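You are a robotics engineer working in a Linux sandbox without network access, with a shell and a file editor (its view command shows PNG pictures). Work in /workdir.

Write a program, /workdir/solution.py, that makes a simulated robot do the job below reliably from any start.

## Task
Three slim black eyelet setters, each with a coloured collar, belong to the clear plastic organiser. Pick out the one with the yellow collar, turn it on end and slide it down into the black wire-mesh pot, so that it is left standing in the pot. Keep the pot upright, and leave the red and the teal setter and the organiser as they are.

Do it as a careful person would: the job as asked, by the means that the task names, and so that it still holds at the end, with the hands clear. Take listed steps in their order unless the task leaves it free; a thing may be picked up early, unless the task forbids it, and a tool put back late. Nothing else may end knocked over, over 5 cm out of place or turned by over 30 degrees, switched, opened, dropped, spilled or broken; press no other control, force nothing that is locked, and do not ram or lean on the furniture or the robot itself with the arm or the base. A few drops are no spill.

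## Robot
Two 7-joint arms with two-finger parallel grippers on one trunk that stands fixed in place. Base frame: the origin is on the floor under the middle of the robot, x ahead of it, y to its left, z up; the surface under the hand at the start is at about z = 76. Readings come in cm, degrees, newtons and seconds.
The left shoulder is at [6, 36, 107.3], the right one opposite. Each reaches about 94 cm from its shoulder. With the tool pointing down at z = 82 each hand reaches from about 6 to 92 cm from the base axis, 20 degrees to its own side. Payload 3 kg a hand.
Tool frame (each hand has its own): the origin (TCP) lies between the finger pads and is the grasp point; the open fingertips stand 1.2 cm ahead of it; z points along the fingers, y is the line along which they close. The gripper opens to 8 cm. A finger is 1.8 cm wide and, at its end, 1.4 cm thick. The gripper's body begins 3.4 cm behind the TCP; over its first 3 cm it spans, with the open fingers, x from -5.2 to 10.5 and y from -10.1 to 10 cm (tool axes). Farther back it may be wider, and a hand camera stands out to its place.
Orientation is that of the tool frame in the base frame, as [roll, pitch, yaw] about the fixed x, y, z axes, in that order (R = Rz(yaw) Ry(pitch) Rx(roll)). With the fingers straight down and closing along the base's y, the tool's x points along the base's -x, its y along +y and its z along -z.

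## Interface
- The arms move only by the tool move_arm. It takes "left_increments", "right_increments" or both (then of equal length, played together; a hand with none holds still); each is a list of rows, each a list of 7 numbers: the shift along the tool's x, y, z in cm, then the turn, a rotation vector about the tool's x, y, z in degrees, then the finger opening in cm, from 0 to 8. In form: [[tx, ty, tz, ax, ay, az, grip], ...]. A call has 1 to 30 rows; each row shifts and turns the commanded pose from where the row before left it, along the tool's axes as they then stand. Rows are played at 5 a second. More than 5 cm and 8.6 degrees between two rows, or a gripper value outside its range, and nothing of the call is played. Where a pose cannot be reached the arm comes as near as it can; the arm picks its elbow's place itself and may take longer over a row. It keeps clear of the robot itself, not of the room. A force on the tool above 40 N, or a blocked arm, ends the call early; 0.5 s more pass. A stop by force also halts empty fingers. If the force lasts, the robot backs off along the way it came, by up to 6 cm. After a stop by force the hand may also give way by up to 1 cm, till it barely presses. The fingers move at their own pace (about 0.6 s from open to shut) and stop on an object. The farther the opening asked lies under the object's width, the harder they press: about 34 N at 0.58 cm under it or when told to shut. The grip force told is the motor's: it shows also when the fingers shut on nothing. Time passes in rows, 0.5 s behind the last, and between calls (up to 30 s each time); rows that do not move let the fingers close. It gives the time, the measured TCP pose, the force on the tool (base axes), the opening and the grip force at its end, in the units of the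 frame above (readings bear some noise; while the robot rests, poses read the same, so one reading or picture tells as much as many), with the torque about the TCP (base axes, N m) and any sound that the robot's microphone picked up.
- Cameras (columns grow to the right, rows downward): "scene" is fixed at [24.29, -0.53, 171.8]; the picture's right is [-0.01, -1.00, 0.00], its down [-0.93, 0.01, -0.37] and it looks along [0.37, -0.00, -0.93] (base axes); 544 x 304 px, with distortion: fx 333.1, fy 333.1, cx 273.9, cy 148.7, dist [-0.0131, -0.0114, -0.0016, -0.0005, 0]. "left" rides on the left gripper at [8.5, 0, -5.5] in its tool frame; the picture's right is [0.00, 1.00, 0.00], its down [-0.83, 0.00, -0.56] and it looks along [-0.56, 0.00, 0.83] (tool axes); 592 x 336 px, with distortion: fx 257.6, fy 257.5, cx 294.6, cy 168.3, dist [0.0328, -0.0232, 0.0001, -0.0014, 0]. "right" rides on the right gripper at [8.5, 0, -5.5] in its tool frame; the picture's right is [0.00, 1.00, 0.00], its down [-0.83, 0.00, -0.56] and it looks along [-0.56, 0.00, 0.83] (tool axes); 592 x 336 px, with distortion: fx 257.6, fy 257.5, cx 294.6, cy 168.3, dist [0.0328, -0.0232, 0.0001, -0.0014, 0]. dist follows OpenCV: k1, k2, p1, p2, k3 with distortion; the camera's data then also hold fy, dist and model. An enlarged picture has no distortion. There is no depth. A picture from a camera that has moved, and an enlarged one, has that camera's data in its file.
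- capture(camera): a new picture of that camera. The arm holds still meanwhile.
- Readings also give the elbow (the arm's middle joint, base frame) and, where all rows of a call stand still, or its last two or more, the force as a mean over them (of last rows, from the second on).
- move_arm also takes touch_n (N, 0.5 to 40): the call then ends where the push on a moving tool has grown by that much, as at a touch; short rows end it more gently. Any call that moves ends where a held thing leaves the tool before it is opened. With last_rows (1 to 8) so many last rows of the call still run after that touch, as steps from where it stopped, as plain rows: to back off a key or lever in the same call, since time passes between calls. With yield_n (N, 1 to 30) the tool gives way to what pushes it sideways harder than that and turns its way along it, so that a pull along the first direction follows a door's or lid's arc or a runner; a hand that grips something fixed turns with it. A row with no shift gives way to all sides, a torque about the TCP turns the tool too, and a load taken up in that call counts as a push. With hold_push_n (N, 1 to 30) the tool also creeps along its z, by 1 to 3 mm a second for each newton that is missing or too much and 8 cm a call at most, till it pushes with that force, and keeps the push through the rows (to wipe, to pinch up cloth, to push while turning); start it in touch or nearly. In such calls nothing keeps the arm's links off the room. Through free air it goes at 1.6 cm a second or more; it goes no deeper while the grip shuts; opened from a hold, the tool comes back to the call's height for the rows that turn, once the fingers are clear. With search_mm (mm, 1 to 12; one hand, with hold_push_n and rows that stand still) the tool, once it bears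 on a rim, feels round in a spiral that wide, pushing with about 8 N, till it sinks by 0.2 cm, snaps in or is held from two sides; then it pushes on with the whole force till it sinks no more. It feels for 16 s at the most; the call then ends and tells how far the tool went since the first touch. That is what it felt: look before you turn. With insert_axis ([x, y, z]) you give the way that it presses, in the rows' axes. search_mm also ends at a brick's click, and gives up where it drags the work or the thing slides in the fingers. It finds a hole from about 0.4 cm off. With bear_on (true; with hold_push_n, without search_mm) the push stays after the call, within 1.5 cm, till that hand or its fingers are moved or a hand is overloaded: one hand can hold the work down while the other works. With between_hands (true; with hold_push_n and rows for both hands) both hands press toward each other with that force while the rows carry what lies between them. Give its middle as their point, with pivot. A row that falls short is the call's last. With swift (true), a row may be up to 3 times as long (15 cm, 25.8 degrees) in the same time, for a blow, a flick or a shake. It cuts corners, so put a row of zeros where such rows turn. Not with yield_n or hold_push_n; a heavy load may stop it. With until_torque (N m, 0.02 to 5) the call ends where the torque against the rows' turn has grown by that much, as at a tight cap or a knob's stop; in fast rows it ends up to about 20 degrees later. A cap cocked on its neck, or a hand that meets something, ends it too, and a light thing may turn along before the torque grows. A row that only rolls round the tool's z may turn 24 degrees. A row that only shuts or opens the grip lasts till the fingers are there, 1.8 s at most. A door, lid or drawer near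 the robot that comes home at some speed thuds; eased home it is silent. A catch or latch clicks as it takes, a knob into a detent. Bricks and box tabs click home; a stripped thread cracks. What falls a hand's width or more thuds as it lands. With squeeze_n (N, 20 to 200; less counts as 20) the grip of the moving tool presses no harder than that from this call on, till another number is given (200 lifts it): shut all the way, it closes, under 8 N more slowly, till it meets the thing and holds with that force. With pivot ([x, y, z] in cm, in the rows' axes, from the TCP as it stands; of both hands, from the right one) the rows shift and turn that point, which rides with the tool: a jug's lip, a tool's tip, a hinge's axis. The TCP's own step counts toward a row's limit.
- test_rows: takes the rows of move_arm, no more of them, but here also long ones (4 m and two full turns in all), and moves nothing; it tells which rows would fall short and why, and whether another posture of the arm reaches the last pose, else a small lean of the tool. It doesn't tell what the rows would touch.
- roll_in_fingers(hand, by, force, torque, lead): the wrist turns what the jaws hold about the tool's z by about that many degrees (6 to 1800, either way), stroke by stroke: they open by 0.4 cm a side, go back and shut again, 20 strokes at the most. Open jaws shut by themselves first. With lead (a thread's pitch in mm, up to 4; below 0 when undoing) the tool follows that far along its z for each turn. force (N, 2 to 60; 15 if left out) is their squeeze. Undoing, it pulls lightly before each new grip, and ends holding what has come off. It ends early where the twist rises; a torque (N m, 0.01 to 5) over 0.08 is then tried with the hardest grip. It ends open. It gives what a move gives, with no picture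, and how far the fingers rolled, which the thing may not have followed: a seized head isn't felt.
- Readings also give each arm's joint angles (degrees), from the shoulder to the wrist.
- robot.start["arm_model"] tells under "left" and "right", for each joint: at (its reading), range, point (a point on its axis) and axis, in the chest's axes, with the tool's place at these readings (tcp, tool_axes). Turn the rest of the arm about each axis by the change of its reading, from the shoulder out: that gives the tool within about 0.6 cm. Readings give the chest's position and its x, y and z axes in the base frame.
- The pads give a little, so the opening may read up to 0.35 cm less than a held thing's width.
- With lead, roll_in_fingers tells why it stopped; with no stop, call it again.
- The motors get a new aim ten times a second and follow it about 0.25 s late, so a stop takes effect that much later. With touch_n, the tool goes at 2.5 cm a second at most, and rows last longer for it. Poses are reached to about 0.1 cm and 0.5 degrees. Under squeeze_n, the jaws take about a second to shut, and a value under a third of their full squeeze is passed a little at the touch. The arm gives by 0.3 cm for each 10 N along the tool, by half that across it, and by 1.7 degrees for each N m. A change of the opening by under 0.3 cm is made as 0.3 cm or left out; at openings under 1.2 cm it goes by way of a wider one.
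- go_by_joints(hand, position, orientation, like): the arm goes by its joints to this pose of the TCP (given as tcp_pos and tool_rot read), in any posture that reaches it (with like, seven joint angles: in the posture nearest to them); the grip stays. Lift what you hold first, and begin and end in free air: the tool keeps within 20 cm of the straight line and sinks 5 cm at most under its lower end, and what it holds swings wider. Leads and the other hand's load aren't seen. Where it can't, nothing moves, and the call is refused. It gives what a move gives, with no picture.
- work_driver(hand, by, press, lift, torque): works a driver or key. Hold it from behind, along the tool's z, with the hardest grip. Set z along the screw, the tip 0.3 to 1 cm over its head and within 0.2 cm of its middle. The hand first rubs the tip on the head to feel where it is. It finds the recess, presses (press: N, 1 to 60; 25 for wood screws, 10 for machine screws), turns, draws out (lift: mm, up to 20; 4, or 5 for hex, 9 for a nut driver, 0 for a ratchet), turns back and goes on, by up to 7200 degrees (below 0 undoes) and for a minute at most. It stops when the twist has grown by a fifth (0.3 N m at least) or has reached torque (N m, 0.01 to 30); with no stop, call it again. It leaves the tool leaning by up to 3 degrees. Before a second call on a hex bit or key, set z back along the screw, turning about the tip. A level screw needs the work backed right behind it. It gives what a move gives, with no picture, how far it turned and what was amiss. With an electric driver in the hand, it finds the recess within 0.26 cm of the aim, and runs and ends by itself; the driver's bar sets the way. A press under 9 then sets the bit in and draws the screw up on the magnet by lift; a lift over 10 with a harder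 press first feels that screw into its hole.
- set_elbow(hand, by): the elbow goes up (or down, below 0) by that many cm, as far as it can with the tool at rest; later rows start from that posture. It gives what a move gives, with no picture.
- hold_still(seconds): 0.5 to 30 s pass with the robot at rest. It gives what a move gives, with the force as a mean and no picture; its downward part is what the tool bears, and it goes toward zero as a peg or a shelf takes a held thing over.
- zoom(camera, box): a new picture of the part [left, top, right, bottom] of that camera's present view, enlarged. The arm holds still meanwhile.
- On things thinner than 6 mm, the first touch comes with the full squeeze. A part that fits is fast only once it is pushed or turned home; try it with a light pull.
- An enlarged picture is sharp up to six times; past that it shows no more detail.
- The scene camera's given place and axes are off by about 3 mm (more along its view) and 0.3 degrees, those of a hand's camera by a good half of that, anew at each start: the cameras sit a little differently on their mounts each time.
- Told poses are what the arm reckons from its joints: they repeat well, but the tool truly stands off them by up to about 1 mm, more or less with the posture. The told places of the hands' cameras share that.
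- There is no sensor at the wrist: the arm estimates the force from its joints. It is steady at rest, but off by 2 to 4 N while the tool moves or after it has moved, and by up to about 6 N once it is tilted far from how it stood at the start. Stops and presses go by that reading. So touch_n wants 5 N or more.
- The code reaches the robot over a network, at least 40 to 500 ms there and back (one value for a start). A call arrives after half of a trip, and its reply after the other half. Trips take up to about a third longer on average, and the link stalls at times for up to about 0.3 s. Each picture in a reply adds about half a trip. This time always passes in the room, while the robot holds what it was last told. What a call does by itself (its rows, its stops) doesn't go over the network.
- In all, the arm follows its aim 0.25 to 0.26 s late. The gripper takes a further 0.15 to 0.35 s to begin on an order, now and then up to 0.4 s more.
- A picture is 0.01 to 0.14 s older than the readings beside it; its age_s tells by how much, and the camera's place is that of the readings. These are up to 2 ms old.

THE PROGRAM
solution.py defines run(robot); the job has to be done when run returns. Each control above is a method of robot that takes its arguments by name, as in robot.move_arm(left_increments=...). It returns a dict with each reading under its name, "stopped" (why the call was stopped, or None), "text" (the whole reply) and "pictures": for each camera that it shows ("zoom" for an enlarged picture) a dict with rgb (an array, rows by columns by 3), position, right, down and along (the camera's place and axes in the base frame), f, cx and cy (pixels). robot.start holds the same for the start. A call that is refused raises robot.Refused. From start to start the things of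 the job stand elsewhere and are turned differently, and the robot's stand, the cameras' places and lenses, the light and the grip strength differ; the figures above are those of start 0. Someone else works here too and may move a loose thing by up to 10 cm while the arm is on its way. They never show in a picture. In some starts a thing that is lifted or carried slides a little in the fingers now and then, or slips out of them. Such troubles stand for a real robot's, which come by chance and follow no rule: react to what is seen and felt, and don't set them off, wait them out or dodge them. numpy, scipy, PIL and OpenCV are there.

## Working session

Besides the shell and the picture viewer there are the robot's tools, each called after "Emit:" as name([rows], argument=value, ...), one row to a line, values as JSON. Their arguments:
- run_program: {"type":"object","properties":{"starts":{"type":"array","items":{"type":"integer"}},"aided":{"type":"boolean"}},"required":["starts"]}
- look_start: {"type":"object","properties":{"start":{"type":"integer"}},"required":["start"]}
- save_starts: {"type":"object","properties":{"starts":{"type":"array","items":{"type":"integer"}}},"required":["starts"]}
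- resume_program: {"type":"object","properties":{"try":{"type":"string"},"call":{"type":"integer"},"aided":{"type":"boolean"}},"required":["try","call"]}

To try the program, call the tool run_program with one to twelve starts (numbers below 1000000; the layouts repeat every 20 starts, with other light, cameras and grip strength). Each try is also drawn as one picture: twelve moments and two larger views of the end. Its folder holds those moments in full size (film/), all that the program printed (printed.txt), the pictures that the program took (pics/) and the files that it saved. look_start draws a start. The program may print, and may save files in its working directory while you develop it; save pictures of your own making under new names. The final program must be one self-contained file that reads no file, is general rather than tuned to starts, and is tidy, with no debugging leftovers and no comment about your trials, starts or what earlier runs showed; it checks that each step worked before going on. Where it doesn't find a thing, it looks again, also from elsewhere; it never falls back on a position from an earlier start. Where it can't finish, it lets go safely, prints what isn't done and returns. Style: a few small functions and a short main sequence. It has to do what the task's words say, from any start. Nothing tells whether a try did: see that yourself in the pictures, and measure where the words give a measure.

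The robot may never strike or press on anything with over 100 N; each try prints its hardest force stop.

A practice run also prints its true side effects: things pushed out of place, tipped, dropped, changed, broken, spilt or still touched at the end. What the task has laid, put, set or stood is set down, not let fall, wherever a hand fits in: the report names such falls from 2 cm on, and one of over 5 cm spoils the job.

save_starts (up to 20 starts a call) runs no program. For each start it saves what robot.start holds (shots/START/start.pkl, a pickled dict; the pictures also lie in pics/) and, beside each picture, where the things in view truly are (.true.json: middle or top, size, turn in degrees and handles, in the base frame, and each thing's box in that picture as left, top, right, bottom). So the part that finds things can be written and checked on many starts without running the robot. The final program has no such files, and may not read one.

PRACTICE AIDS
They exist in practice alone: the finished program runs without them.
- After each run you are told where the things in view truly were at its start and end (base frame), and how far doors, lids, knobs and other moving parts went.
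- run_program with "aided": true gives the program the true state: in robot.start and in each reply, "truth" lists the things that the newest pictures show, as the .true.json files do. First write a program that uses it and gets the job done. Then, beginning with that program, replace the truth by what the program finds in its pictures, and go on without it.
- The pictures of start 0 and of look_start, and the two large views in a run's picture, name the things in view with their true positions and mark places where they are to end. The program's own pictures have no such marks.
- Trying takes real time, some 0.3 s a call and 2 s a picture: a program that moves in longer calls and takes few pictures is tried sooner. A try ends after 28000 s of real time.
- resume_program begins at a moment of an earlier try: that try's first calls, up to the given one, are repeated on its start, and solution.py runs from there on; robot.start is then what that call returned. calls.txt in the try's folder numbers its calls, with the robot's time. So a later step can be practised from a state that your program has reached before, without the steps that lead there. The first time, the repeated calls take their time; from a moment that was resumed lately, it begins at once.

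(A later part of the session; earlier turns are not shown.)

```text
truly, at the end (base frame, cm): yellow eyelet setter middle [46.5, -18.3, 81.0], turned -180.0 degrees; tool pot middle [46.5, -18.4, 80.9], turned 77.0 degrees; yellow setter grip middle [46.5, -18.3, 85.5], slid to -0.0 (shut 0.0, open 4.0); setting mat middle [68.0, -23.5, 76.1], turned -88.0 degrees; eyelet pot lid middle [64.9, -1.1, 78.8], turned -90.0 degrees; torn envelope middle [64.7, 21.0, 78.2], turned -90.0 degrees; eyelet pot middle [64.6, -1.1, 77.5], turned -90.0 degrees; gem jar lid middle [62.9, 15.3, 78.2], turned -90.0 degrees; purple gem jar middle [64.2, 15.3, 78.2], turned -90.0 degrees; topaz gem jar middle [66.2, 15.3, 78.2], turned -90.0 degrees; pewter flower snap box middle [70.4, -1.2, 77.3], turned -90.0 degrees; amber gem jar middle [68.2, 15.3, 78.2], turned -90.0 degrees; gold star snap box middle [65.6, 4.5, 77.3], turned -91.0 degrees; letter charm middle [63.3, 11.6, 76.3], turned -91.0 degrees; mauve gem jar middle [70.2, 15.3, 78.2], turned -90.0 degrees; seed bead bag middle [73.4, 21.2, 78.8], turned -90.0 degrees
truly, parts that move: teal setter grip slides from 0 (shut) to 40 (open) mm: -0 at the start, -0 to -0 on the way, -0 at the end; red setter grip slides from 0 (shut) to 40 (open) mm: -0 at the start, -0 to -0 on the way, -0 at the end; yellow setter grip slides from 0 (shut) to 40 (open) mm: -0 at the start, -0 to -0 on the way, -0 at the end; organiser lid turns from 0 (shut) to 144 (open) degrees: 144.1 at the start, 144.1 to 144.5 on the way, 144.5 at the end
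ol p[46.5, -18.4, 80.9] 77.0/0 lid 144.5 
    shot left  yellow[77.2, 6.3, 94.7] -89.0/57 tool p[46.5, -18.4, 80.9] 77.0/0 lid 144.5
carry left 21.6 err 0.1 0.1 w 0.86 elb 124.7  yellow[52.0, 5.1, 97.7] -180.0/49 tool p[46.5, -18.4, 80.9] 77.0/0 
    shot left  yellow[52.0, 5.1, 97.7] -180.0/49 tool p[46.5, -18.4, 80.9] 77.0/0
watch right 24.8 err 0.02 0.1 w 3.02 elb 139.29  yellow[52.0, 5.1, 97.7] -180.0/49 tool p[46.5, -18.4, 80.9] 77.0/0 
    shot right  yellow[52.0, 5.1, 97.7] -180.0/49 tool p[46.5, -18.4, 80.9] 77.0/0
rpre right 26.4 err 0.05 0.2 w 3.02 elb 138.91  yellow[52.0, 5.1, 97.7] -180.0/49 tool p[46.5, -18.4, 80.9] 77.0/0 
    shot right  yellow[52.0, 5.1, 97.7] -180.0/49 tool p[46.5, -18.4, 80.9] 77.0/0
rin right 28.6 err 0.05 0.1 w 3.02 elb 137.81  yellow[52.0, 5.1, 97.7] -180.0/49 tool p[46.5, -18.4, 80.9] 77.0/0 
grip right 1.08 40.5  yellow[52.0, 5.2, 97.8] -180.0/46 tool p[46.5, -18.4, 80.9] 77.0/0 
grip left 3.96 0.1  yellow[52.0, 5.2, 97.7] -180.0/46 tool p[46.5, -18.4, 80.9] 77.0/0 
lout left 33.4 err 0.06 0.2 w 3.96 elb 124.6  yellow[52.0, 5.3, 97.7] -180.0/46 tool p[46.5, -18.4, 80.9] 77.0/0 
    shot left  yellow[52.0, 5.3, 97.7] -180.0/46 tool p[46.5, -18.4, 80.9] 77.0/0
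laway left 35.8 err 0.05 0.3 w 3.96 elb 119.98  yellow[52.0, 5.2, 97.7] -180.0/45 tool p[46.5, -18.4, 80.9] 77.0/0 
    shot scene  yellow[52.0, 5.3, 97.7] -180.0/45 tool p[46.5, -18.4, 80.9] 77.0/0
over right 38.4 err 0.11 0.6 w 1.08 elb 139.9  yellow[46.6, -18.4, 93.5] 180.0/1 tool p[46.5, -18.4, 80.9] 77.0/0 
    shot right  yellow[46.6, -18.3, 93.5] -180.0/1 tool p[46.5, -18.4, 80.9] 77.0/0
over2 right 39.7 err 0.07 0.3 w 1.08 elb 139.8  yellow[46.6, -18.3, 92.6] -180.0/0 tool p[46.5, -18.4, 80.9] 77.0/0 
down right 41.8 err 0.04 0.4 w 1.08 elb 138.5  yellow[46.5, -18.4, 83.5] -180.0/0 tool p[46.5, -18.4, 80.9] 77.0/0 
    shot right  yellow[46.5, -18.4, 83.5] -180.0/0 tool p[46.5, -18.4, 80.9] 77.0/0
touch right 45.1 err 1.01 0.2 w 1.08 elb 137.71  yellow[46.5, -18.4, 81.1] -180.0/1 tool p[46.5, -18.4, 80.9] 77.0/0 stopped in row 12 (right hand): the force on the tool changed by as much as was asked; the commanded pose now lies on the row's line, as far along as the tool got
grip right 2.16 0.0  yellow[46.5, -18.3, 81.0] -180.0/0 tool p[46.5, -18.4, 80.9] 77.0/0 
up right 49.7 err 0.09 0.3 w 2.16 elb 139.9  yellow[46.5, -18.3, 81.0] -180.0/0 tool p[46.5, -18.4, 80.9] 77.0/0 
    shot right  yellow[46.5, -18.3, 81.0] -180.0/0 tool p[46.5, -18.4, 80.9] 77.0/0

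start 4: the program ran to its end; ended at 61 s after 34 calls; force stops 0; side effects: none; picture: runs/004_start4/film.png
truly, at the start (base frame, cm): yellow eyelet setter middle [76.5, 1.2, 84.0], turned -90.0 degrees; tool pot middle [42.3, -23.0, 80.9], turned 80.0 degrees; gem jar lid middle [57.9, 10.3, 78.2], turned -90.0 degrees; purple gem jar middle [59.2, 10.3, 78.2], turned -90.0 degrees; topaz gem jar middle [61.2, 10.3, 78.2], turned -90.0 degrees; torn envelope middle [59.7, 16.0, 78.2], turned -90.0 degrees; amber gem jar middle [63.2, 10.3, 78.2], turned -90.0 degrees; mauve gem jar middle [65.2, 10.3, 78.2], turned -90.0 degrees; letter charm middle [58.3, 6.6, 76.3], turned -90.0 degrees; bead organiser middle [65.1, 5.0, 78.7], turned -90.0 degrees; green button middle [59.9, 18.2, 77.4], turned -70.0 degrees; teal setter grip middle [75.5, 11.5, 83.3], slid to -0.0 (shut 0.0, open 4.0); maroon button middle [61.0, 18.2, 77.4], turned -70.0 degrees; brad box middle [59.9, 16.2, 76.7], turned -90.0 degrees; ribbon slide middle [60.7, 4.8, 76.3], turned -90.0 degrees; rose gem jar middle [67.2, 10.3, 78.2], turned -90.0 degrees
truly, at the end (base frame, cm): yellow eyelet setter middle [42.5, -22.9, 81.0], turned 180.0 degrees; tool pot middle [42.3, -23.0, 80.9], turned 80.0 degrees; yellow setter grip middle [42.5, -22.9, 85.5], slid to -0.0 (shut 0.0, open 4.0); setting mat middle [63.0, -28.5, 76.1], turned -88.0 degrees; eyelet pot lid middle [59.9, -6.1, 78.8], turned -90.0 degrees; torn envelope middle [59.7, 16.0, 78.2], turned -90.0 degrees; eyelet pot middle [59.6, -6.1, 77.5], turned -90.0 degrees; brad box middle [59.9, 16.2, 76.7], turned -90.0 degrees; gem jar lid middle [57.9, 10.3, 78.2], turned -90.0 degrees;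 press lever middle [70.1, 54.0, 90.2], turned to -48.0 degrees (shut -48.0, open 1.0); purple gem jar middle [59.2, 10.3, 78.2], turned -90.0 degrees; pewter flower snap box middle [65.4, -6.2, 77.3], turned -90.0 degrees; gold star snap box middle [60.6, -0.5, 77.3], turned -91.0 degrees; topaz gem jar middle [61.2, 10.3, 78.2], turned -90.0 degrees; seed bead bag middle [68.4, 16.2, 78.8], turned -90.0 degrees; amber gem jar middle [63.2, 10.3, 78.2], turned -90.0 degrees
truly, parts that move: teal setter grip slides from 0 (shut) to 40 (open) mm: -0 at the start, -0 to -0 on the way, -0 at the end; red setter grip slides from 0 (shut) to 40 (open) mm: -0 at the start, -0 to -0 on the way, -0 at the end; organiser lid turns from 0 (shut) to 144 (open) degrees: 144.1 at the start, 144.1 to 144.3 on the way, 144.3 at the end; yellow setter grip slides from 0 (shut) to 40 (open) mm: -0 at the start, -0 to -0 on the way, -0 at the end; press lever turns from -48 (shut) to 1 (open) degrees: -48 at the start, -48 to -48 on the way, -48 at the end
.0/57 tool p[42.3, -23.0, 80.9] 80.0/0 lid 144.3 
    shot left  yellow[72.0, 1.2, 94.7] -90.0/57 tool p[42.3, -23.0, 80.9] 80.0/0 lid 144.3
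carry left 25.6 err 0.1 0.4 w 0.89 elb 123.18  yellow[52.1, 5.2, 97.7] -180.0/46 tool p[42.3, -23.0, 80.9] 80.0/0 
    shot left  yellow[52.1, 5.2, 97.7] -180.0/46 tool p[42.3, -23.0, 80.9] 80.0/0
watch right 29.5 err 0.07 0.2 w 3.04 elb 139.28  yellow[52.1, 5.2, 97.8] -180.0/46 tool p[42.3, -23.0, 80.9] 80.0/0 
    shot right  yellow[52.1, 5.2, 97.7] -180.0/46 tool p[42.3, -23.0, 80.9] 80.0/0
rpre right 31.7 err 0.11 0.3 w 3.04 elb 138.9  yellow[52.1, 5.2, 97.7] -180.0/46 tool p[42.3, -23.0, 80.9] 80.0/0 
    shot right  yellow[52.1, 5.2, 97.7] -180.0/46 tool p[42.3, -23.0, 80.9] 80.0/0
rin right 34.5 err 0.07 0.5 w 3.04 elb 137.8  yellow[52.1, 5.2, 97.7] -180.0/46 tool p[42.3, -23.0, 80.9] 80.0/0 
grip right 1.09 28.1  yellow[52.1, 5.2, 97.7] -180.0/45 tool p[42.3, -23.0, 80.9] 80.0/0 
grip left 3.99 0.1  yellow[52.1, 5.2, 97.7] -180.0/45 tool p[42.3, -23.0, 80.9] 80.0/0 
lout left 40.1 err 0.11 0.3 w 3.99 elb 122.7  yellow[52.1, 5.2, 97.7] -180.0/45 tool p[42.3, -23.0, 80.9] 80.0/0 
    shot left  yellow[52.1, 5.2, 97.7] -180.0/45 tool p[42.3, -23.0, 80.9] 80.0/0
laway left 43.2 err 0.06 0.2 w 3.99 elb 118.2  yellow[52.1, 5.2, 97.7] -180.0/45 tool p[42.3, -23.0, 80.9] 80.0/0 
    shot scene  yellow[52.1, 5.2, 97.7] -180.0/45 tool p[42.3, -23.0, 80.9] 80.0/0
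over right 46.6 err 0.12 0.5 w 1.09 elb 139.7  yellow[42.3, -22.9, 93.7] 180.0/1 tool p[42.3, -23.0, 80.9] 80.0/0 
    shot right  yellow[42.4, -22.9, 93.7] 180.0/1 tool p[42.3, -23.0, 80.9] 80.0/0
over2 right 48.6 err 0.08 0.3 w 1.09 elb 139.81  yellow[42.6, -22.9, 92.6] -180.0/0 tool p[42.3, -23.0, 80.9] 80.0/0 
down right 50.9 err 0.06 0.2 w 1.09 elb 139.51  yellow[42.5, -22.9, 83.7] 180.0/0 tool p[42.3, -23.0, 80.9] 80.0/0 
    shot right  yellow[42.5, -22.9, 83.6] 180.0/0 tool p[42.3, -23.0, 80.9] 80.0/0
touch right 55.0 err 0.92 0.3 w 1.09 elb 138.9  yellow[42.5, -22.9, 81.1] 180.0/0 tool p[42.3, -23.0, 80.9] 80.0/0 stopped in row 13 (right hand): the force on the tool changed by as much as was asked; the commanded pose now lies on the row's line, as far along as the tool got
grip right 2.18 0.0  yellow[42.5, -22.9, 81.0] 180.0/0 tool p[42.3, -23.0, 80.9] 80.0/0 
up right 60.5 err 0.05 0.5 w 2.18 elb 139.7  yellow[42.5, -22.9, 81.0] 180.0/0 tool p[42.3, -23.0, 80.9] 80.0/0 
    shot right  yellow[42.5, -22.9, 81.0] 180.0/0 tool p[42.3, -23.0, 80.9] 80.0/0

start 5: the program ran to its end; ended at 60 s after 34 calls; force stops 0; side effects: none; picture: runs/004_start5/film.png
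truly, at the start (base frame, cm): yellow eyelet setter middle [81.5, 11.2, 84.0], turned -90.0 degrees; tool pot middle [52.8, -1.1, 80.9], turned 13.0 degrees; setting mat middle [68.0, -18.5, 76.1], turned -89.0 degrees; gem jar lid middle [62.9, 20.3, 78.2], turned -90.0 degrees; purple gem jar middle [64.2, 20.3, 78.2], turned -90.0 degrees; torn envelope middle [64.7, 26.0, 78.2], turned -90.0 degrees; topaz gem jar middle [66.2, 20.3, 78.2], turned -90.0 degrees; amber gem jar middle [68.2, 20.3, 78.2], turned -90.0 degrees; green button middle [64.9, 28.2, 77.4], turned -70.0 degrees; maroon button middle [66.0, 28.1, 77.4], turned -70.0 degrees; brad box middle [65.0, 26.2, 76.7], turned -90.0 degrees; mauve gem jar middle [70.2, 20.3, 78.2], turned -90.0 degrees; teal setter grip middle [80.5, 21.5, 83.3], slid to -0.0 (shut 0.0, open 4.0); rose gem jar middle [72.2, 20.3, 78.2], turned -90.0 degrees; red eyelet setter middle [82.4, 25.8, 84.2], turned -90.0 degrees; bead organiser middle [70.1, 15.0, 78.7], turned -90.0 degrees
truly, at the end (base frame, cm): yellow eyelet setter middle [52.8, -1.0, 81.0], turned 180.0 degrees; tool pot middle [52.8, -1.1, 80.9], turned 13.0 degrees; yellow setter grip middle [52.8, -1.0, 85.5], slid to -0.0 (shut 0.0, open 4.0); eyelet pot lid middle [64.9, 3.9, 78.8], turned -90.0 degrees; eyelet pot middle [64.7, 3.9, 77.5], turned -90.0 degrees; gold star snap box middle [65.7, 9.5, 77.3], turned -91.0 degrees; pewter flower snap box middle [70.5, 3.8, 77.3], turned -90.0 degrees; ribbon slide middle [65.7, 14.8, 76.3], turned -90.0 degrees; letter charm middle [63.3, 16.6, 76.3], turned -90.0 degrees; bronze flower snap box middle [73.3, 9.5, 77.3], turned -90.0 degrees; moonstone envelope middle [74.9, 3.9, 77.7],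 turned -90.0 degrees; gem jar lid middle [62.9, 20.3, 78.2], turned -90.0 degrees; bead organiser middle [70.1, 15.0, 78.7], turned -90.0 degrees; torn envelope middle [64.7, 26.0, 78.2], turned -90.0 degrees; purple gem jar middle [64.2, 20.3, 78.2], turned -90.0 degrees; setting mat middle [68.0, -18.5, 76.1], turned -89.0 degrees
truly, parts that move: teal setter grip slides from 0 (shut) to 40 (open) mm: -0 at the start, -0 to -0 on the way, -0 at the end; yellow setter grip slides from 0 (shut) to 40 (open) mm: -0 at the start, -0 to -0 on the way, -0 at the end; organiser lid turns from 0 (shut) to 144 (open) degrees: 144.1 at the start, 144.1 to 144.2 on the way, 144.2 at the end; red setter grip slides from 0 (shut) to 40 (open) mm: -0 at the start, -0 to -0 on the way, -0 at the end
 1.09 elb 129.71  yellow[77.1, 11.1, 94.7] -90.0/57 tool p[52.8, -1.1, 80.9] 13.0/0 lid 144.2 
    shot left  yellow[77.2, 11.1, 94.7] -90.0/57 tool p[52.8, -1.1, 80.9] 13.0/0 lid 144.2
carry left 25.5 err 0.14 0.3 w 0.9 elb 125.42  yellow[52.0, 5.1, 97.9] 179.0/46 tool p[52.8, -1.1, 80.9] 13.0/0 
    shot left  yellow[52.0, 5.2, 97.9] 180.0/46 tool p[52.8, -1.1, 80.9] 13.0/0
watch right 28.9 err 0.03 0.4 w 3.04 elb 139.3  yellow[52.0, 5.2, 97.9] 180.0/46 tool p[52.8, -1.1, 80.9] 13.0/0 
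    shot right  yellow[52.0, 5.2, 97.9] 180.0/46 tool p[52.8, -1.1, 80.9] 13.0/0
rpre right 31.0 err 0.14 0.3 w 3.04 elb 138.89  yellow[52.0, 5.2, 97.9] 180.0/46 tool p[52.8, -1.1, 80.9] 13.0/0 
    shot right  yellow[52.0, 5.2, 97.9] 180.0/46 tool p[52.8, -1.1, 80.9] 13.0/0
rin right 33.8 err 0.12 0.3 w 3.04 elb 137.8  yellow[52.0, 5.2, 97.8] 180.0/46 tool p[52.8, -1.1, 80.9] 13.0/0 
grip right 1.09 23.4  yellow[52.0, 5.1, 97.8] 180.0/46 tool p[52.8, -1.1, 80.9] 13.0/0 
grip left 4.0 0.0  yellow[52.0, 5.2, 97.8] 180.0/46 tool p[52.8, -1.1, 80.9] 13.0/0 
lout left 39.2 err 0.13 0.4 w 4.0 elb 125.52  yellow[52.0, 5.2, 97.8] 180.0/46 tool p[52.8, -1.1, 80.9] 13.0/0 
    shot left  yellow[52.0, 5.2, 97.8] 180.0/46 tool p[52.8, -1.1, 80.9] 13.0/0
laway left 42.1 err 0.02 0.2 w 4.0 elb 121.01  yellow[52.0, 5.2, 97.8] 180.0/46 tool p[52.8, -1.1, 80.9] 13.0/0 
    shot scene  yellow[52.0, 5.2, 97.7] 180.0/46 tool p[52.8, -1.1, 80.9] 13.0/0
over right 45.4 err 0.11 0.2 w 1.09 elb 136.5  yellow[52.9, -1.1, 93.6] 180.0/1 tool p[52.8, -1.1, 80.9] 13.0/0 
    shot right  yellow[52.9, -1.1, 93.6] 180.0/1 tool p[52.8, -1.1, 80.9] 13.0/0
over2 right 47.2 err 0.05 0.6 w 1.09 elb 136.3  yellow[52.7, -1.0, 92.6] -180.0/1 tool p[52.8, -1.1, 80.9] 13.0/0 
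down right 49.5 err 0.04 0.1 w 1.09 elb 133.71  yellow[52.8, -1.1, 83.6] 180.0/1 tool p[52.8, -1.1, 80.9] 13.0/0 
    shot right  yellow[52.8, -1.1, 83.5] 180.0/1 tool p[52.8, -1.1, 80.9] 13.0/0
touch right 53.8 err 0.99 0.1 w 1.09 elb 132.59  yellow[52.8, -1.0, 81.1] 180.0/1 tool p[52.8, -1.1, 80.9] 13.0/0 stopped in row 13 (right hand): the force on the tool changed by as much as was asked; the commanded pose now lies on the row's line, as far along as the tool got
grip right 2.18 0.1  yellow[52.8, -1.0, 81.0] 180.0/0 tool p[52.8, -1.1, 80.9] 13.0/0 
up right 58.8 err 0.1 0.4 w 2.18 elb 136.51  yellow[52.8, -1.0, 81.0] 180.0/0 tool p[52.8, -1.1, 80.9] 13.0/0 
    shot right  yellow[52.8, -1.0, 81.0] 180.0/0 tool p[52.8, -1.1, 80.9] 13.0/0

start 6: the program ran to its end; ended at 55 s after 34 calls; force stops 0; side effects: none; picture: runs/004_start6/film.png
truly, at the start (base frame, cm): yellow eyelet setter middle [76.5, 6.2, 84.0], turned -90.0 degrees; tool pot middle [49.9, -3.5, 80.9], turned 158.0 degrees; torn envelope middle [59.7, 21.0, 78.2], turned -90.0 degrees; brass button middle [58.6, 22.5, 77.4], turned -70.0 degrees; green button middle [59.9, 23.2, 77.4], turned -70.0 degrees; maroon button middle [61.0, 23.1, 77.4], turned -70.0 degrees; red eyelet setter middle [77.4, 20.8, 84.2], turned -90.0 degrees; black button middle [62.1, 23.1, 77.3], turned -70.0 degrees; red setter grip middle [81.0, 20.9, 86.8], slid to -0.0 (shut 0.0, open 4.0); teal eyelet setter middle [79.3, 17.3, 85.8], turned 99.0 degrees; teal setter grip middle [75.5, 16.5, 83.3], slid to -0.0 (shut 0.0, open 4.0); brad box middle [60.0, 21.2, 76.7], turned -90.0 degrees; gem jar lid middle [57.9, 15.3, 78.2], turned -90.0 degrees; purple gem jar middle [59.2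, 15.3, 78.2], turned -90.0 degrees; seed bead bag middle [68.4, 21.2, 78.8], turned -90.0 degrees; topaz gem jar middle [61.2, 15.3, 78.2], turned -90.0 degrees
truly, at the end (base frame, cm): yellow eyelet setter middle [50.4, -2.9, 80.4], turned 33.0 degrees; tool pot middle [49.8, -3.5, 80.9], turned 158.0 degrees; yellow setter grip middle [49.4, -5.2, 84.2], slid to -0.0 (shut 0.0, open 4.0); eyelet pot lid middle [59.9, -1.1, 78.8], turned -90.0 degrees; eyelet pot middle [59.6, -1.1, 77.5], turned -90.0 degrees; gold star snap box middle [60.6, 4.5, 77.3], turned -91.0 degrees; pewter flower snap box middle [65.4, -1.2, 77.3], turned -90.0 degrees; ribbon slide middle [60.6, 9.8, 76.3], turned -90.0 degrees; bronze flower snap box middle [68.3, 4.5, 77.3], turned -90.0 degrees; bead organiser middle [65.0, 10.0, 78.7], turned -90.0 degrees; purple gem jar middle [59.2, 15.3, 78.2], turned -90.0 degrees; moonstone envelope middle [69.8, -1.0, 77.7], turned -91.0 degrees; black star snap box middle [71.2, 4.5, 79.0], turned -90.0 degrees; topaz gem jar middle [61.2, 15.3, 78.2], turned -90.0 degrees; torn envelope middle [59.7, 21.0, 78.2], turned -90.0 degrees; maroon button middle [61.0, 23.2, 77.4], turned -70.0 degrees
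truly, parts that move: red setter grip slides from 0 (shut) to 40 (open) mm: -0 at the start, -0 to -0 on the way, -0 at the end; teal setter grip slides from 0 (shut) to 40 (open) mm: -0 at the start, -0 to -0 on the way, -0 at the end; organiser lid turns from 0 (shut) to 144 (open) degrees: 144.1 at the start, 144.1 to 144.7 on the way, 144.7 at the end; yellow setter grip slides from 0 (shut) to 40 (open) mm: -0 at the start, -0 to -0 on the way, -0 at the end
.5] -89.0/57 tool p[49.9, -3.5, 80.9] 158.0/0 lid 144.7 
    shot left  yellow[72.1, 6.3, 94.6] -89.0/57 tool p[49.9, -3.5, 80.9] 158.0/0 lid 144.7
carry left 24.3 err 0.08 0.4 w 0.88 elb 125.3  yellow[52.0, 5.0, 97.7] -179.0/45 tool p[49.9, -3.5, 80.9] 158.0/0 
    shot left  yellow[52.0, 5.1, 97.7] -179.0/45 tool p[49.9, -3.5, 80.9] 158.0/0
watch right 27.3 err 0.02 0.1 w 2.97 elb 139.29  yellow[52.0, 5.1, 97.7] -179.0/45 tool p[49.9, -3.5, 80.9] 158.0/0 
    shot right  yellow[52.0, 5.1, 97.7] -179.0/45 tool p[49.9, -3.5, 80.9] 158.0/0
rpre right 29.2 err 0.06 0.4 w 2.97 elb 138.91  yellow[52.0, 5.1, 97.7] -179.0/45 tool p[49.9, -3.5, 80.9] 158.0/0 
    shot right  yellow[52.0, 5.1, 97.7] -179.0/45 tool p[49.9, -3.5, 80.9] 158.0/0
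rin right 31.6 err 0.12 0.5 w 2.97 elb 137.79  yellow[52.0, 5.1, 97.7] -179.0/45 tool p[49.9, -3.5, 80.9] 158.0/0 
grip right 1.1 24.2  yellow[52.0, 5.1, 97.7] -179.0/44 tool p[49.9, -3.5, 80.9] 158.0/0 
grip left 3.98 0.1  yellow[52.0, 5.1, 97.7] -179.0/44 tool p[49.9, -3.5, 80.9] 158.0/0 
lout left 36.6 err 0.06 0.2 w 3.98 elb 125.3  yellow[52.0, 5.1, 97.7] -179.0/44 tool p[49.9, -3.5, 80.9] 158.0/0 
    shot left  yellow[52.0, 5.1, 97.7] -179.0/44 tool p[49.9, -3.5, 80.9] 158.0/0
laway left 39.3 err 0.08 0.2 w 3.98 elb 120.69  yellow[52.0, 5.1, 97.7] -179.0/44 tool p[49.9, -3.5, 80.9] 158.0/0 
    shot scene  yellow[52.0, 5.1, 97.7] -179.0/44 tool p[49.9, -3.5, 80.9] 158.0/0
over right 42.2 err 0.07 0.3 w 1.1 elb 137.81  yellow[49.9, -3.6, 93.5] -179.0/1 tool p[49.9, -3.5, 80.9] 158.0/0 
    shot right  yellow[49.9, -3.5, 93.5] -179.0/1 tool p[49.9, -3.5, 80.9] 158.0/0
over2 right 43.7 err 0.07 0.2 w 1.1 elb 137.7  yellow[49.8, -3.5, 92.5] -180.0/1 tool p[49.9, -3.5, 80.9] 158.0/0 
down right 45.7 err 0.05 0.3 w 1.1 elb 135.2  yellow[49.8, -3.6, 83.5] -179.0/1 tool p[49.9, -3.5, 80.9] 158.0/0 
    shot right  yellow[49.8, -3.6, 83.5] -179.0/1 tool p[49.9, -3.5, 80.9] 158.0/0
touch right 49.6 err 1.03 0.2 w 1.1 elb 134.31  yellow[49.7, -3.5, 81.1] -180.0/1 tool p[49.9, -3.5, 80.9] 158.0/0 stopped in row 13 (right hand): the force on the tool changed by as much as was asked; the commanded pose now lies on the row's line, as far along as the tool got
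grip right 2.2 0.1  yellow[49.9, -3.3, 81.1] 180.0/5 tool p[49.9, -3.5, 80.9] 158.0/0 
up right 54.6 err 0.09 0.3 w 2.2 elb 137.91  yellow[50.4, -2.9, 80.4] 33.0/34 tool p[49.8, -3.5, 80.9] 158.0/0 
    shot right  yellow[50.4, -2.9, 80.4] 33.0/34 tool p[49.8, -3.5, 80.9] 158.0/0

start 7: the program ran to its end; ended at 49 s after 34 calls; force stops 0; side effects: none; picture: runs/004_start7/film.png
truly, at the start (base frame, cm): yellow eyelet setter middle [81.5, 1.2, 84.0], turned -90.0 degrees; tool pot middle [49.5, -12.0, 80.9], turned 61.0 degrees; torn envelope middle [64.7, 16.0, 78.2], turned -90.0 degrees; gem jar lid middle [62.9, 10.3, 78.2], turned -90.0 degrees; green button middle [64.9, 18.2, 77.4], turned -70.0 degrees; maroon button middle [66.0, 18.2, 77.4], turned -70.0 degrees; purple gem jar middle [64.2, 10.3, 78.2], turned -90.0 degrees; black button middle [67.1, 18.2, 77.3], turned -70.0 degrees; brad box middle [64.9, 16.2, 76.7], turned -90.0 degrees; topaz gem jar middle [66.2, 10.3, 78.2], turned -90.0 degrees; amber gem jar middle [68.2, 10.3, 78.2], turned -90.0 degrees; mauve gem jar middle [70.2, 10.3, 78.2], turned -90.0 degrees; letter charm middle [63.3, 6.6, 76.3], turned -90.0 degrees; seed bead bag middle [73.4, 16.2, 78.8], turned -90.0 degrees; rose gem jar middle [72.2, 10.3, 78.2], turned -90.0 degrees; leaf charm packet middle [72.5, 16.1, 76.8], turned -90.0 degrees
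truly, at the end (base frame, cm): yellow eyelet setter middle [49.5, -12.2, 81.0], turned -180.0 degrees; tool pot middle [49.5, -12.0, 80.9], turned 61.0 degrees; yellow setter grip middle [49.5, -12.2, 85.5], slid to -0.0 (shut 0.0, open 4.0); eyelet pot lid middle [64.8, -6.1, 78.8], turned -90.0 degrees; eyelet pot middle [64.6, -6.1, 77.5], turned -90.0 degrees; gold star snap box middle [65.6, -0.5, 77.3], turned -91.0 degrees; pewter flower snap box middle [70.4, -6.2, 77.3], turned -90.0 degrees; ribbon slide middle [65.6, 4.8, 76.3], turned -90.0 degrees; letter charm middle [63.3, 6.6, 76.3], turned -91.0 degrees; gem jar lid middle [62.9, 10.3, 78.2], turned -90.0 degrees; bronze flower snap box middle [73.2, -0.5, 77.3], turned -90.0 degrees; setting mat middle [68.0, -28.5, 76.1], turned -88.0 degrees; bead organiser middle [70.0, 5.0, 78.7], turned -90.0 degrees; purple gem jar middle [64.2, 10.3, 78.2], turned -90.0 degrees; moonstone envelope middle [74.8, -6.0, 77.7], turned -91.0 degrees; torn envelope middle [64.7, 16.0, 78.2], turned -90.0 degrees
truly, parts that move: teal setter grip slides from 0 (shut) to 40 (open) mm: -0 at the start, -0 to -0 on the way, -0 at the end; red setter grip slides from 0 (shut) to 40 (open) mm: -0 at the start, -0 to -0 on the way, -0 at the end; yellow setter grip slides from 0 (shut) to 40 (open) mm: -0 at the start, -0 to -0 on the way, -0 at the end; organiser lid turns from 0 (shut) to 144 (open) degrees: 144.1 at the start, 144.1 to 144.9 on the way, 144.9 at the end
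 p[49.5, -12.0, 80.9] 61.0/0 lid 144.9 
    shot left  yellow[77.1, 1.3, 94.7] -89.0/57 tool p[49.5, -12.0, 80.9] 61.0/0 lid 144.9
carry left 21.4 err 0.06 0.3 w 0.87 elb 125.2  yellow[51.9, 5.1, 97.6] -180.0/45 tool p[49.5, -12.0, 80.9] 61.0/0 
    shot left  yellow[51.9, 5.1, 97.6] -180.0/45 tool p[49.5, -12.0, 80.9] 61.0/0
watch right 24.5 err 0.05 0.3 w 2.98 elb 139.29  yellow[51.9, 5.1, 97.6] -180.0/45 tool p[49.5, -12.0, 80.9] 61.0/0 
    shot right  yellow[51.9, 5.1, 97.6] -180.0/45 tool p[49.5, -12.0, 80.9] 61.0/0
rpre right 26.0 err 0.08 0.2 w 2.98 elb 138.89  yellow[51.9, 5.1, 97.6] -180.0/45 tool p[49.5, -12.0, 80.9] 61.0/0 
    shot right  yellow[51.9, 5.1, 97.6] -180.0/45 tool p[49.5, -12.0, 80.9] 61.0/0
rin right 28.2 err 0.06 0.3 w 2.98 elb 137.79  yellow[51.9, 5.1, 97.6] -180.0/45 tool p[49.5, -12.0, 80.9] 61.0/0 
grip right 1.07 40.7  yellow[51.9, 5.1, 97.6] -180.0/44 tool p[49.5, -12.0, 80.9] 61.0/0 
grip left 3.96 0.1  yellow[51.9, 5.1, 97.6] -180.0/44 tool p[49.5, -12.0, 80.9] 61.0/0 
lout left 32.8 err 0.05 0.2 w 3.96 elb 125.2  yellow[51.9, 5.1, 97.6] -180.0/44 tool p[49.5, -12.0, 80.9] 61.0/0 
    shot left  yellow[51.9, 5.2, 97.6] -180.0/44 tool p[49.5, -12.0, 80.9] 61.0/0
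laway left 35.1 err 0.11 0.2 w 3.96 elb 120.59  yellow[51.9, 5.1, 97.6] -180.0/44 tool p[49.5, -12.0, 80.9] 61.0/0 
    shot scene  yellow[51.9, 5.2, 97.6] -180.0/44 tool p[49.5, -12.0, 80.9] 61.0/0
over right 37.6 err 0.11 0.5 w 1.07 elb 139.11  yellow[49.6, -12.2, 93.6] 180.0/2 tool p[49.5, -12.0, 80.9] 61.0/0 
    shot right  yellow[49.6, -12.2, 93.7] 180.0/2 tool p[49.5, -12.0, 80.9] 61.0/0
over2 right 38.7 err 0.1 0.4 w 1.07 elb 138.97  yellow[49.5, -12.0, 92.6] -180.0/1 tool p[49.5, -12.0, 80.9] 61.0/0 
down right 40.5 err 0.08 0.1 w 1.07 elb 137.0  yellow[49.5, -12.2, 83.5] -180.0/1 tool p[49.5, -12.0, 80.9] 61.0/0 
    shot right  yellow[49.5, -12.2, 83.5] -180.0/1 tool p[49.5, -12.0, 80.9] 61.0/0
touch right 43.8 err 0.99 0.1 w 1.07 elb 136.09  yellow[49.5, -12.1, 81.1] -180.0/1 tool p[49.5, -12.0, 80.9] 61.0/0 stopped in row 12 (right hand): the force on the tool changed by as much as was asked; the commanded pose now lies on the row's line, as far along as the tool got
grip right 2.18 0.0  yellow[49.6, -11.9, 81.1] -180.0/4 tool p[49.5, -12.0, 80.9] 61.0/0 
up right 48.3 err 0.08 0.2 w 2.18 elb 139.11  yellow[49.5, -12.2, 81.0] -180.0/0 tool p[49.5, -12.0, 80.9] 61.0/0 
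    shot right  yellow[49.5, -12.2, 81.0] -180.0/0 tool p[49.5, -12.0, 80.9] 61.0/0

start 8: the program ran to its end; ended at 48 s after 34 calls; force stops 0; side effects: none; picture: runs/004_start8/film.png
truly, at the start (base frame, cm): yellow eyelet setter middle [81.5, 1.2, 84.0], turned -90.0 degrees; tool pot middle [43.1, -13.8, 80.9], turned 76.0 degrees; torn envelope middle [64.7, 16.0, 78.2], turned -90.0 degrees; gem jar lid middle [62.9, 10.3, 78.2], turned -90.0 degrees; purple gem jar middle [64.2, 10.3, 78.2], turned -90.0 degrees; green button middle [64.9, 18.2, 77.4], turned -70.0 degrees; maroon button middle [66.0, 18.2, 77.4], turned -70.0 degrees; topaz gem jar middle [66.2, 10.3, 78.2], turned -90.0 degrees; black button middle [67.1, 18.2, 77.3], turned -70.0 degrees; brad box middle [64.9, 16.2, 76.7], turned -90.0 degrees; amber gem jar middle [68.2, 10.3, 78.2], turned -90.0 degrees; setting mat middle [68.0, -28.5, 76.1], turned -88.0 degrees; red eyelet setter middle [82.4, 15.9, 84.2], turned -90.0 degrees; teal setter grip middle [80.5, 11.5, 83.3], slid to -0.0 (shut 0.0, open 4.0); mauve gem jar middle [70.2, 10.3, 78.2], turned -90.0 degrees; teal eyelet setter middle [84.3, 12.4, 85.8], turned 99.0 degrees
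truly, at the end (base frame, cm): yellow eyelet setter middle [43.0, -14.0, 81.0], turned 179.0 degrees; tool pot middle [43.1, -13.8, 80.9], turned 76.0 degrees; yellow setter grip middle [43.0, -14.0, 85.5], slid to -0.0 (shut 0.0, open 4.0); eyelet pot lid middle [64.7, -6.0, 78.8], turned -91.0 degrees; eyelet pot middle [64.4, -6.0, 77.5], turned -91.0 degrees; gold star snap box middle [65.4, -0.4, 77.3], turned -91.0 degrees; torn envelope middle [64.6, 16.1, 78.2], turned -91.0 degrees; pewter flower snap box middle [70.2, -6.2, 77.3], turned -91.0 degrees; brad box middle [64.8, 16.3, 76.7], turned -91.0 degrees; gem jar lid middle [62.8, 10.4, 78.2], turned -91.0 degrees; letter charm middle [63.2, 6.7, 76.3], turned -91.0 degrees; ribbon slide middle [65.5, 4.9, 76.3], turned -90.0 degrees; purple gem jar middle [64.1, 10.4, 78.2], turned -91.0 degrees; setting mat middle [68.0, -28.5, 76.1], turned -88.0 degrees; topaz gem jar middle [66.1, 10.4, 78.2], turned -91.0 degrees; amber gem jar middle [68.1, 10.3, 78.2], turned -91.0 degrees
truly, parts that move: teal setter grip slides from 0 (shut) to 40 (open) mm: -0 at the start, -0 to -0 on the way, -0 at the end; red setter grip slides from 0 (shut) to 40 (open) mm: -0 at the start, -0 to -0 on the way, -0 at the end; yellow setter grip slides from 0 (shut) to 40 (open) mm: -0 at the start, -0 to -0 on the way, -0 at the end; organiser lid turns from 0 (shut) to 144 (open) degrees: 144.1 at the start, 144.1 to 145.7 on the way, 145.7 at the end
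0, 1.2, 94.6] -91.0/56 tool p[43.1, -13.8, 80.9] 76.0/0 lid 145.7 
    shot left  yellow[77.0, 1.2, 94.6] -91.0/56 tool p[43.1, -13.8, 80.9] 76.0/0 lid 145.7
carry left 21.9 err 0.06 0.4 w 0.85 elb 124.92  yellow[52.0, 5.1, 97.6] 178.0/45 tool p[43.1, -13.8, 80.9] 76.0/0 
    shot left  yellow[52.0, 5.2, 97.6] 178.0/45 tool p[43.1, -13.8, 80.9] 76.0/0
watch right 24.9 err 0.13 0.1 w 3.0 elb 139.3  yellow[52.0, 5.1, 97.6] 179.0/45 tool p[43.1, -13.8, 80.9] 76.0/0 
    shot right  yellow[52.0, 5.2, 97.6] 179.0/45 tool p[43.1, -13.8, 80.9] 76.0/0
rpre right 26.2 err 0.11 0.2 w 3.0 elb 138.9  yellow[52.0, 5.1, 97.6] 179.0/45 tool p[43.1, -13.8, 80.9] 76.0/0 
    shot right  yellow[52.0, 5.2, 97.6] 179.0/45 tool p[43.1, -13.8, 80.9] 76.0/0
rin right 28.4 err 0.11 0.1 w 3.0 elb 137.69  yellow[52.0, 5.1, 97.5] 179.0/45 tool p[43.1, -13.8, 80.9] 76.0/0 
grip right 1.06 40.1  yellow[52.0, 5.1, 97.6] 179.0/43 tool p[43.1, -13.8, 80.9] 76.0/0 
grip left 3.96 0.2  yellow[52.0, 5.2, 97.6] 179.0/43 tool p[43.1, -13.8, 80.9] 76.0/0 
lout left 32.9 err 0.1 0.3 w 3.96 elb 125.09  yellow[52.0, 5.2, 97.6] 179.0/43 tool p[43.1, -13.8, 80.9] 76.0/0 
    shot left  yellow[52.0, 5.2, 97.6] 179.0/43 tool p[43.1, -13.8, 80.9] 76.0/0
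laway left 35.0 err 0.08 0.3 w 3.96 elb 120.3  yellow[52.0, 5.2, 97.6] 179.0/43 tool p[43.1, -13.8, 80.9] 76.0/0 
    shot scene  yellow[52.0, 5.2, 97.6] 179.0/43 tool p[43.1, -13.8, 80.9] 76.0/0
over right 37.5 err 0.12 0.5 w 1.06 elb 139.9  yellow[43.0, -14.0, 93.6] 179.0/1 tool p[43.1, -13.8, 80.9] 76.0/0 
    shot right  yellow[43.0, -14.0, 93.5] 179.0/1 tool p[43.1, -13.8, 80.9] 76.0/0
over2 right 38.5 err 0.12 0.4 w 1.06 elb 139.8  yellow[43.0, -13.8, 92.5] 180.0/2 tool p[43.1, -13.8, 80.9] 76.0/0 
down right 40.3 err 0.09 0.4 w 1.06 elb 138.59  yellow[43.2, -13.9, 83.5] 179.0/2 tool p[43.1, -13.8, 80.9] 76.0/0 
    shot right  yellow[43.2, -13.9, 83.5] 179.0/2 tool p[43.1, -13.8, 80.9] 76.0/0
touch right 43.5 err 1.01 0.2 w 1.06 elb 137.9  yellow[43.0, -13.9, 81.1] 179.0/1 tool p[43.1, -13.8, 80.9] 76.0/0 stopped in row 12 (right hand): the force on the tool changed by as much as was asked; the commanded pose now lies on the row's line, as far along as the tool got
grip right 2.17 0.1  yellow[43.0, -14.0, 81.0] 179.0/0 tool p[43.1, -13.8, 80.9] 76.0/0 
up right 47.9 err 0.07 0.3 w 2.17 elb 139.9  yellow[43.0, -14.0, 81.0] 179.0/0 tool p[43.1, -13.8, 80.9] 76.0/0 
    shot right  yellow[43.0, -14.0, 81.0] 179.0/0 tool p[43.1, -13.8, 80.9] 76.0/0
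```

```bash
cd /workdir; for s in 8 2 5; do grep -v shot runs/004_start$s/printed.txt | head -7 | sed 's/tool p.*\/0//' | cut -c1-130; done; ls runs/004_start2; python3 - <<'E'
import cv2,glob,numpy as np
ims=[]
for s,ks in ((2,[0,1,2]),(2,[3,6,7]),(2,[8,10,12])):
    fs=sorted(f for f in glob.glob(f'runs/004_start{s}/pics/*.png') if '/000' not in f)
    ims.append(np.hstack([cv2.resize(cv2.imread(fs[k]),(592,336)) for k in ks]))
cv2.imwrite('v/a.png',np.vstack(ims))
E
```

```text
survey left 1.2 err 0.04 0.1 w 7.99 elb 136.71  yellow[81.5, 1.2, 84.0] -90.0/57  
orbit left 3.9 err 7.6 5.6 w 7.99 elb 113.31  yellow[81.5, 1.2, 84.0] -90.0/57  lid 144.1 
orbit left 6.1 err 0.12 0.3 w 7.99 elb 119.9  yellow[81.5, 1.2, 84.0] -90.0/57  lid 144.1 
pre left 9.1 err 0.07 0.4 w 3.16 elb 124.89  yellow[81.5, 1.2, 84.0] -90.0/57  lid 144.1 
in left 13.3 err 0.09 0.4 w 3.16 elb 117.8  yellow[81.5, 1.2, 84.0] -90.0/57  lid 144.1 
grip left 0.85 39.8  yellow[81.4, 1.2, 84.0] -91.0/57  lid 144.7 
lift left 17.9 err 0.12 0.3 w 0.85 elb 126.7  yellow[77.0, 1.2, 94.6] -91.0/56  lid 145.7 
survey left 1.8 err 0.08 0.1 w 8.01 elb 136.71  yellow[81.5, 6.2, 84.0] -90.0/57  lid 144.1 
orbit left 4.2 err 4.91 4.3 w 8.01 elb 115.31  yellow[81.5, 6.2, 84.0] -90.0/57  lid 144.1 
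orbit left 7.0 err 0.08 0.3 w 8.01 elb 122.1  yellow[81.5, 6.2, 84.0] -90.0/57  lid 144.1 
pre left 9.9 err 0.18 0.3 w 3.25 elb 126.69  yellow[81.5, 6.2, 84.0] -90.0/57  lid 144.1 
in left 14.8 err 0.11 0.3 w 3.25 elb 119.92  yellow[81.5, 6.2, 84.0] -90.0/57  lid 144.1 
grip left 0.87 39.0  yellow[81.5, 6.1, 84.0] -90.0/57  lid 144.1 
lift left 18.4 err 0.13 0.2 w 0.87 elb 128.49  yellow[77.0, 6.2, 94.6] -89.0/56  lid 145.1 
survey left 1.8 err 0.06 0.0 w 8.0 elb 136.69  yellow[81.5, 11.2, 84.0] -90.0/57  lid 144.1 
orbit left 5.3 err 2.44 2.3 w 8.0 elb 112.19  yellow[81.5, 11.2, 84.0] -90.0/57  lid 144.1 
orbit left 8.6 err 0.09 0.2 w 8.0 elb 123.7  yellow[81.5, 11.2, 84.0] -90.0/57  lid 144.1 
pre left 11.5 err 0.06 0.4 w 3.23 elb 127.9  yellow[81.5, 11.2, 84.0] -90.0/57  lid 144.1 
in left 16.5 err 0.07 0.3 w 3.23 elb 121.27  yellow[81.5, 11.2, 84.0] -90.0/57  lid 144.1 
grip left 1.09 22.8  yellow[81.5, 11.2, 84.0] -90.0/57  lid 144.2 
lift left 20.8 err 0.08 0.2 w 1.09 elb 129.71  yellow[77.1, 11.1, 94.7] -90.0/57  lid 144.2 
calls.txt
film
film.png
log.pkl
pics
printed.txt
solution.py
```

View /workdir/v/a.png

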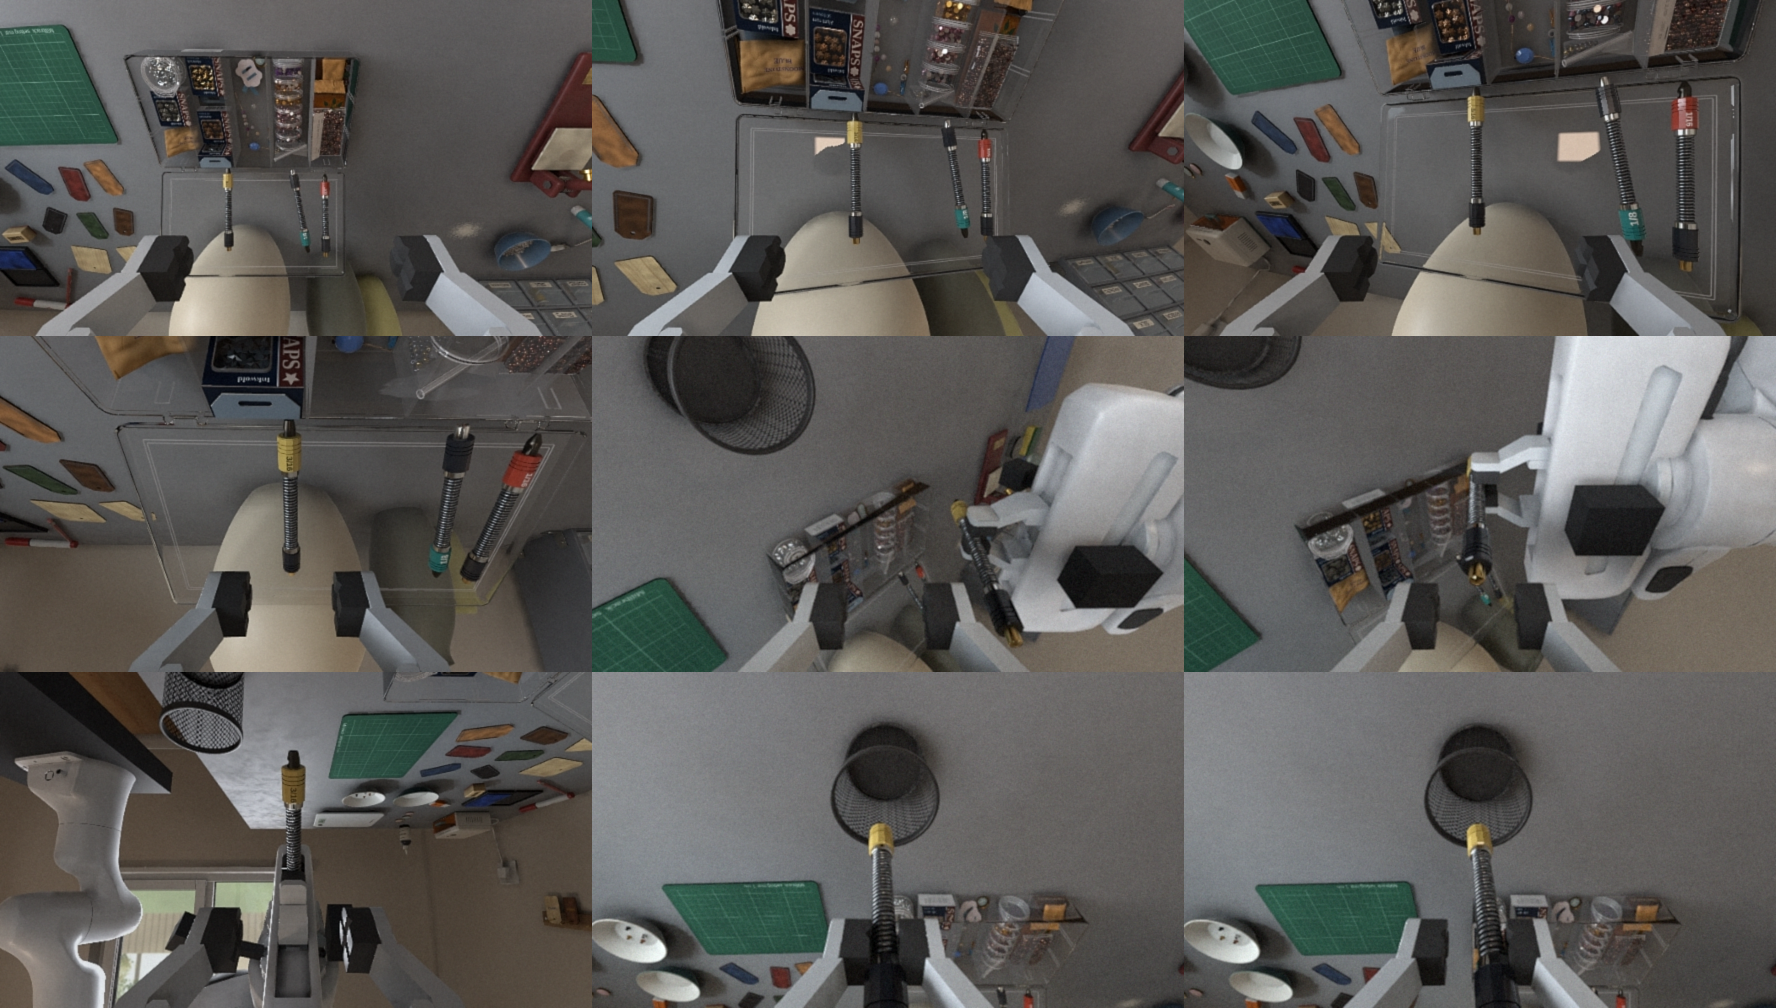

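```bash
cd /workdir; cat > dev.py <<'E'
import json,cv2,numpy as np,glob,pickle
def load(f):
    d=json.load(open(f.replace('.png','.json'))); d={k:(np.array(v) if isinstance(v,list) else v) for k,v in d.items()}
    d['rgb']=cv2.imread(f)[...,::-1].copy(); return d
def proj(p,P):
    d=np.asarray(P)-p['position']; z=d@p['along']; x=d@p['right']/z; y=d@p['down']/z
    if 'dist' in p:
        k1,k2,p1,p2,k3=p['dist']; r=x*x+y*y; g=1+k1*r+k2*r*r
        x,y=x*g+2*p1*x*y+p2*(r+2*x*x),y*g+p1*(r+2*y*y)+2*p2*x*y
    return np.stack([p['cx']+p['f']*x,p['cy']+p.get('fy',p['f'])*y],-1)
def unit(v): return np.asarray(v,float)/np.linalg.norm(v)
E
python3 - <<'E'
from dev import *
u=unit([.837,.01,.548]); tip=np.array([81.5,6.2,84])-4.65*u
rows=[]
for f in ['002_start0/pics/003_zoom','002_start0/pics/007_zoom','002_start0/pics/010_zoom','002_start0/pics/002_left','003_start0/pics/007_left']:
    p=load(f'runs/{f}.png'); n=unit(np.cross(u,tip+5*u-p['position']))
    s,t=np.meshgrid(np.arange(-1,12,.01),np.arange(-1,1,.01))
    q=proj(p,tip+s[...,None]*u+t[...,None]*n).astype(np.float32)
    im=cv2.remap(p['rgb'],q[...,0],q[...,1],cv2.INTER_CUBIC)[...,::-1].copy()
    for k in range(13): cv2.line(im,(k*100,0),(k*100,20),(0,255,0)); cv2.putText(im,str(k-1),(k*100+3,18),0,.5,(0,255,0))
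    for k in range(0,200,50): cv2.line(im,(0,k),(20,k),(0,255,0))
    rows.append(im)
cv2.imwrite('v/a.png',np.vstack(rows))
rows=[]
for f in ['002_start0/pics/014_zoom','003_start0/pics/046_left']:
    p=load(f'runs/{f}.png'); k=1 if 'zoom' in f else 5
    im=cv2.resize(p['rgb'][...,::-1].copy(),None,fx=2*k,fy=2*k,interpolation=cv2.INTER_CUBIC)
    a=np.linspace(0,2*np.pi,40)
    for r,z,c in((4,85.8,(0,255,0)),(3.7,85.8,(0,0,255)),(4,76,(255,255,0))):
        q=(proj(p,np.c_[51.1+r*np.cos(a),-4.7+r*np.sin(a),z+0*a])+.5)*2*k-.5
        for x,y in q: cv2.circle(im,(int(round(x)),int(round(y))),1,c,-1)
    x,y=(proj(p,[51.1,-4.7,81])*2*k).astype(int); rows.append(cv2.getRectSubPix(im,(640,760),(float(x),float(y))))
cv2.imwrite('v/b.png',np.hstack(rows))
E
```

```text
(no output)
```

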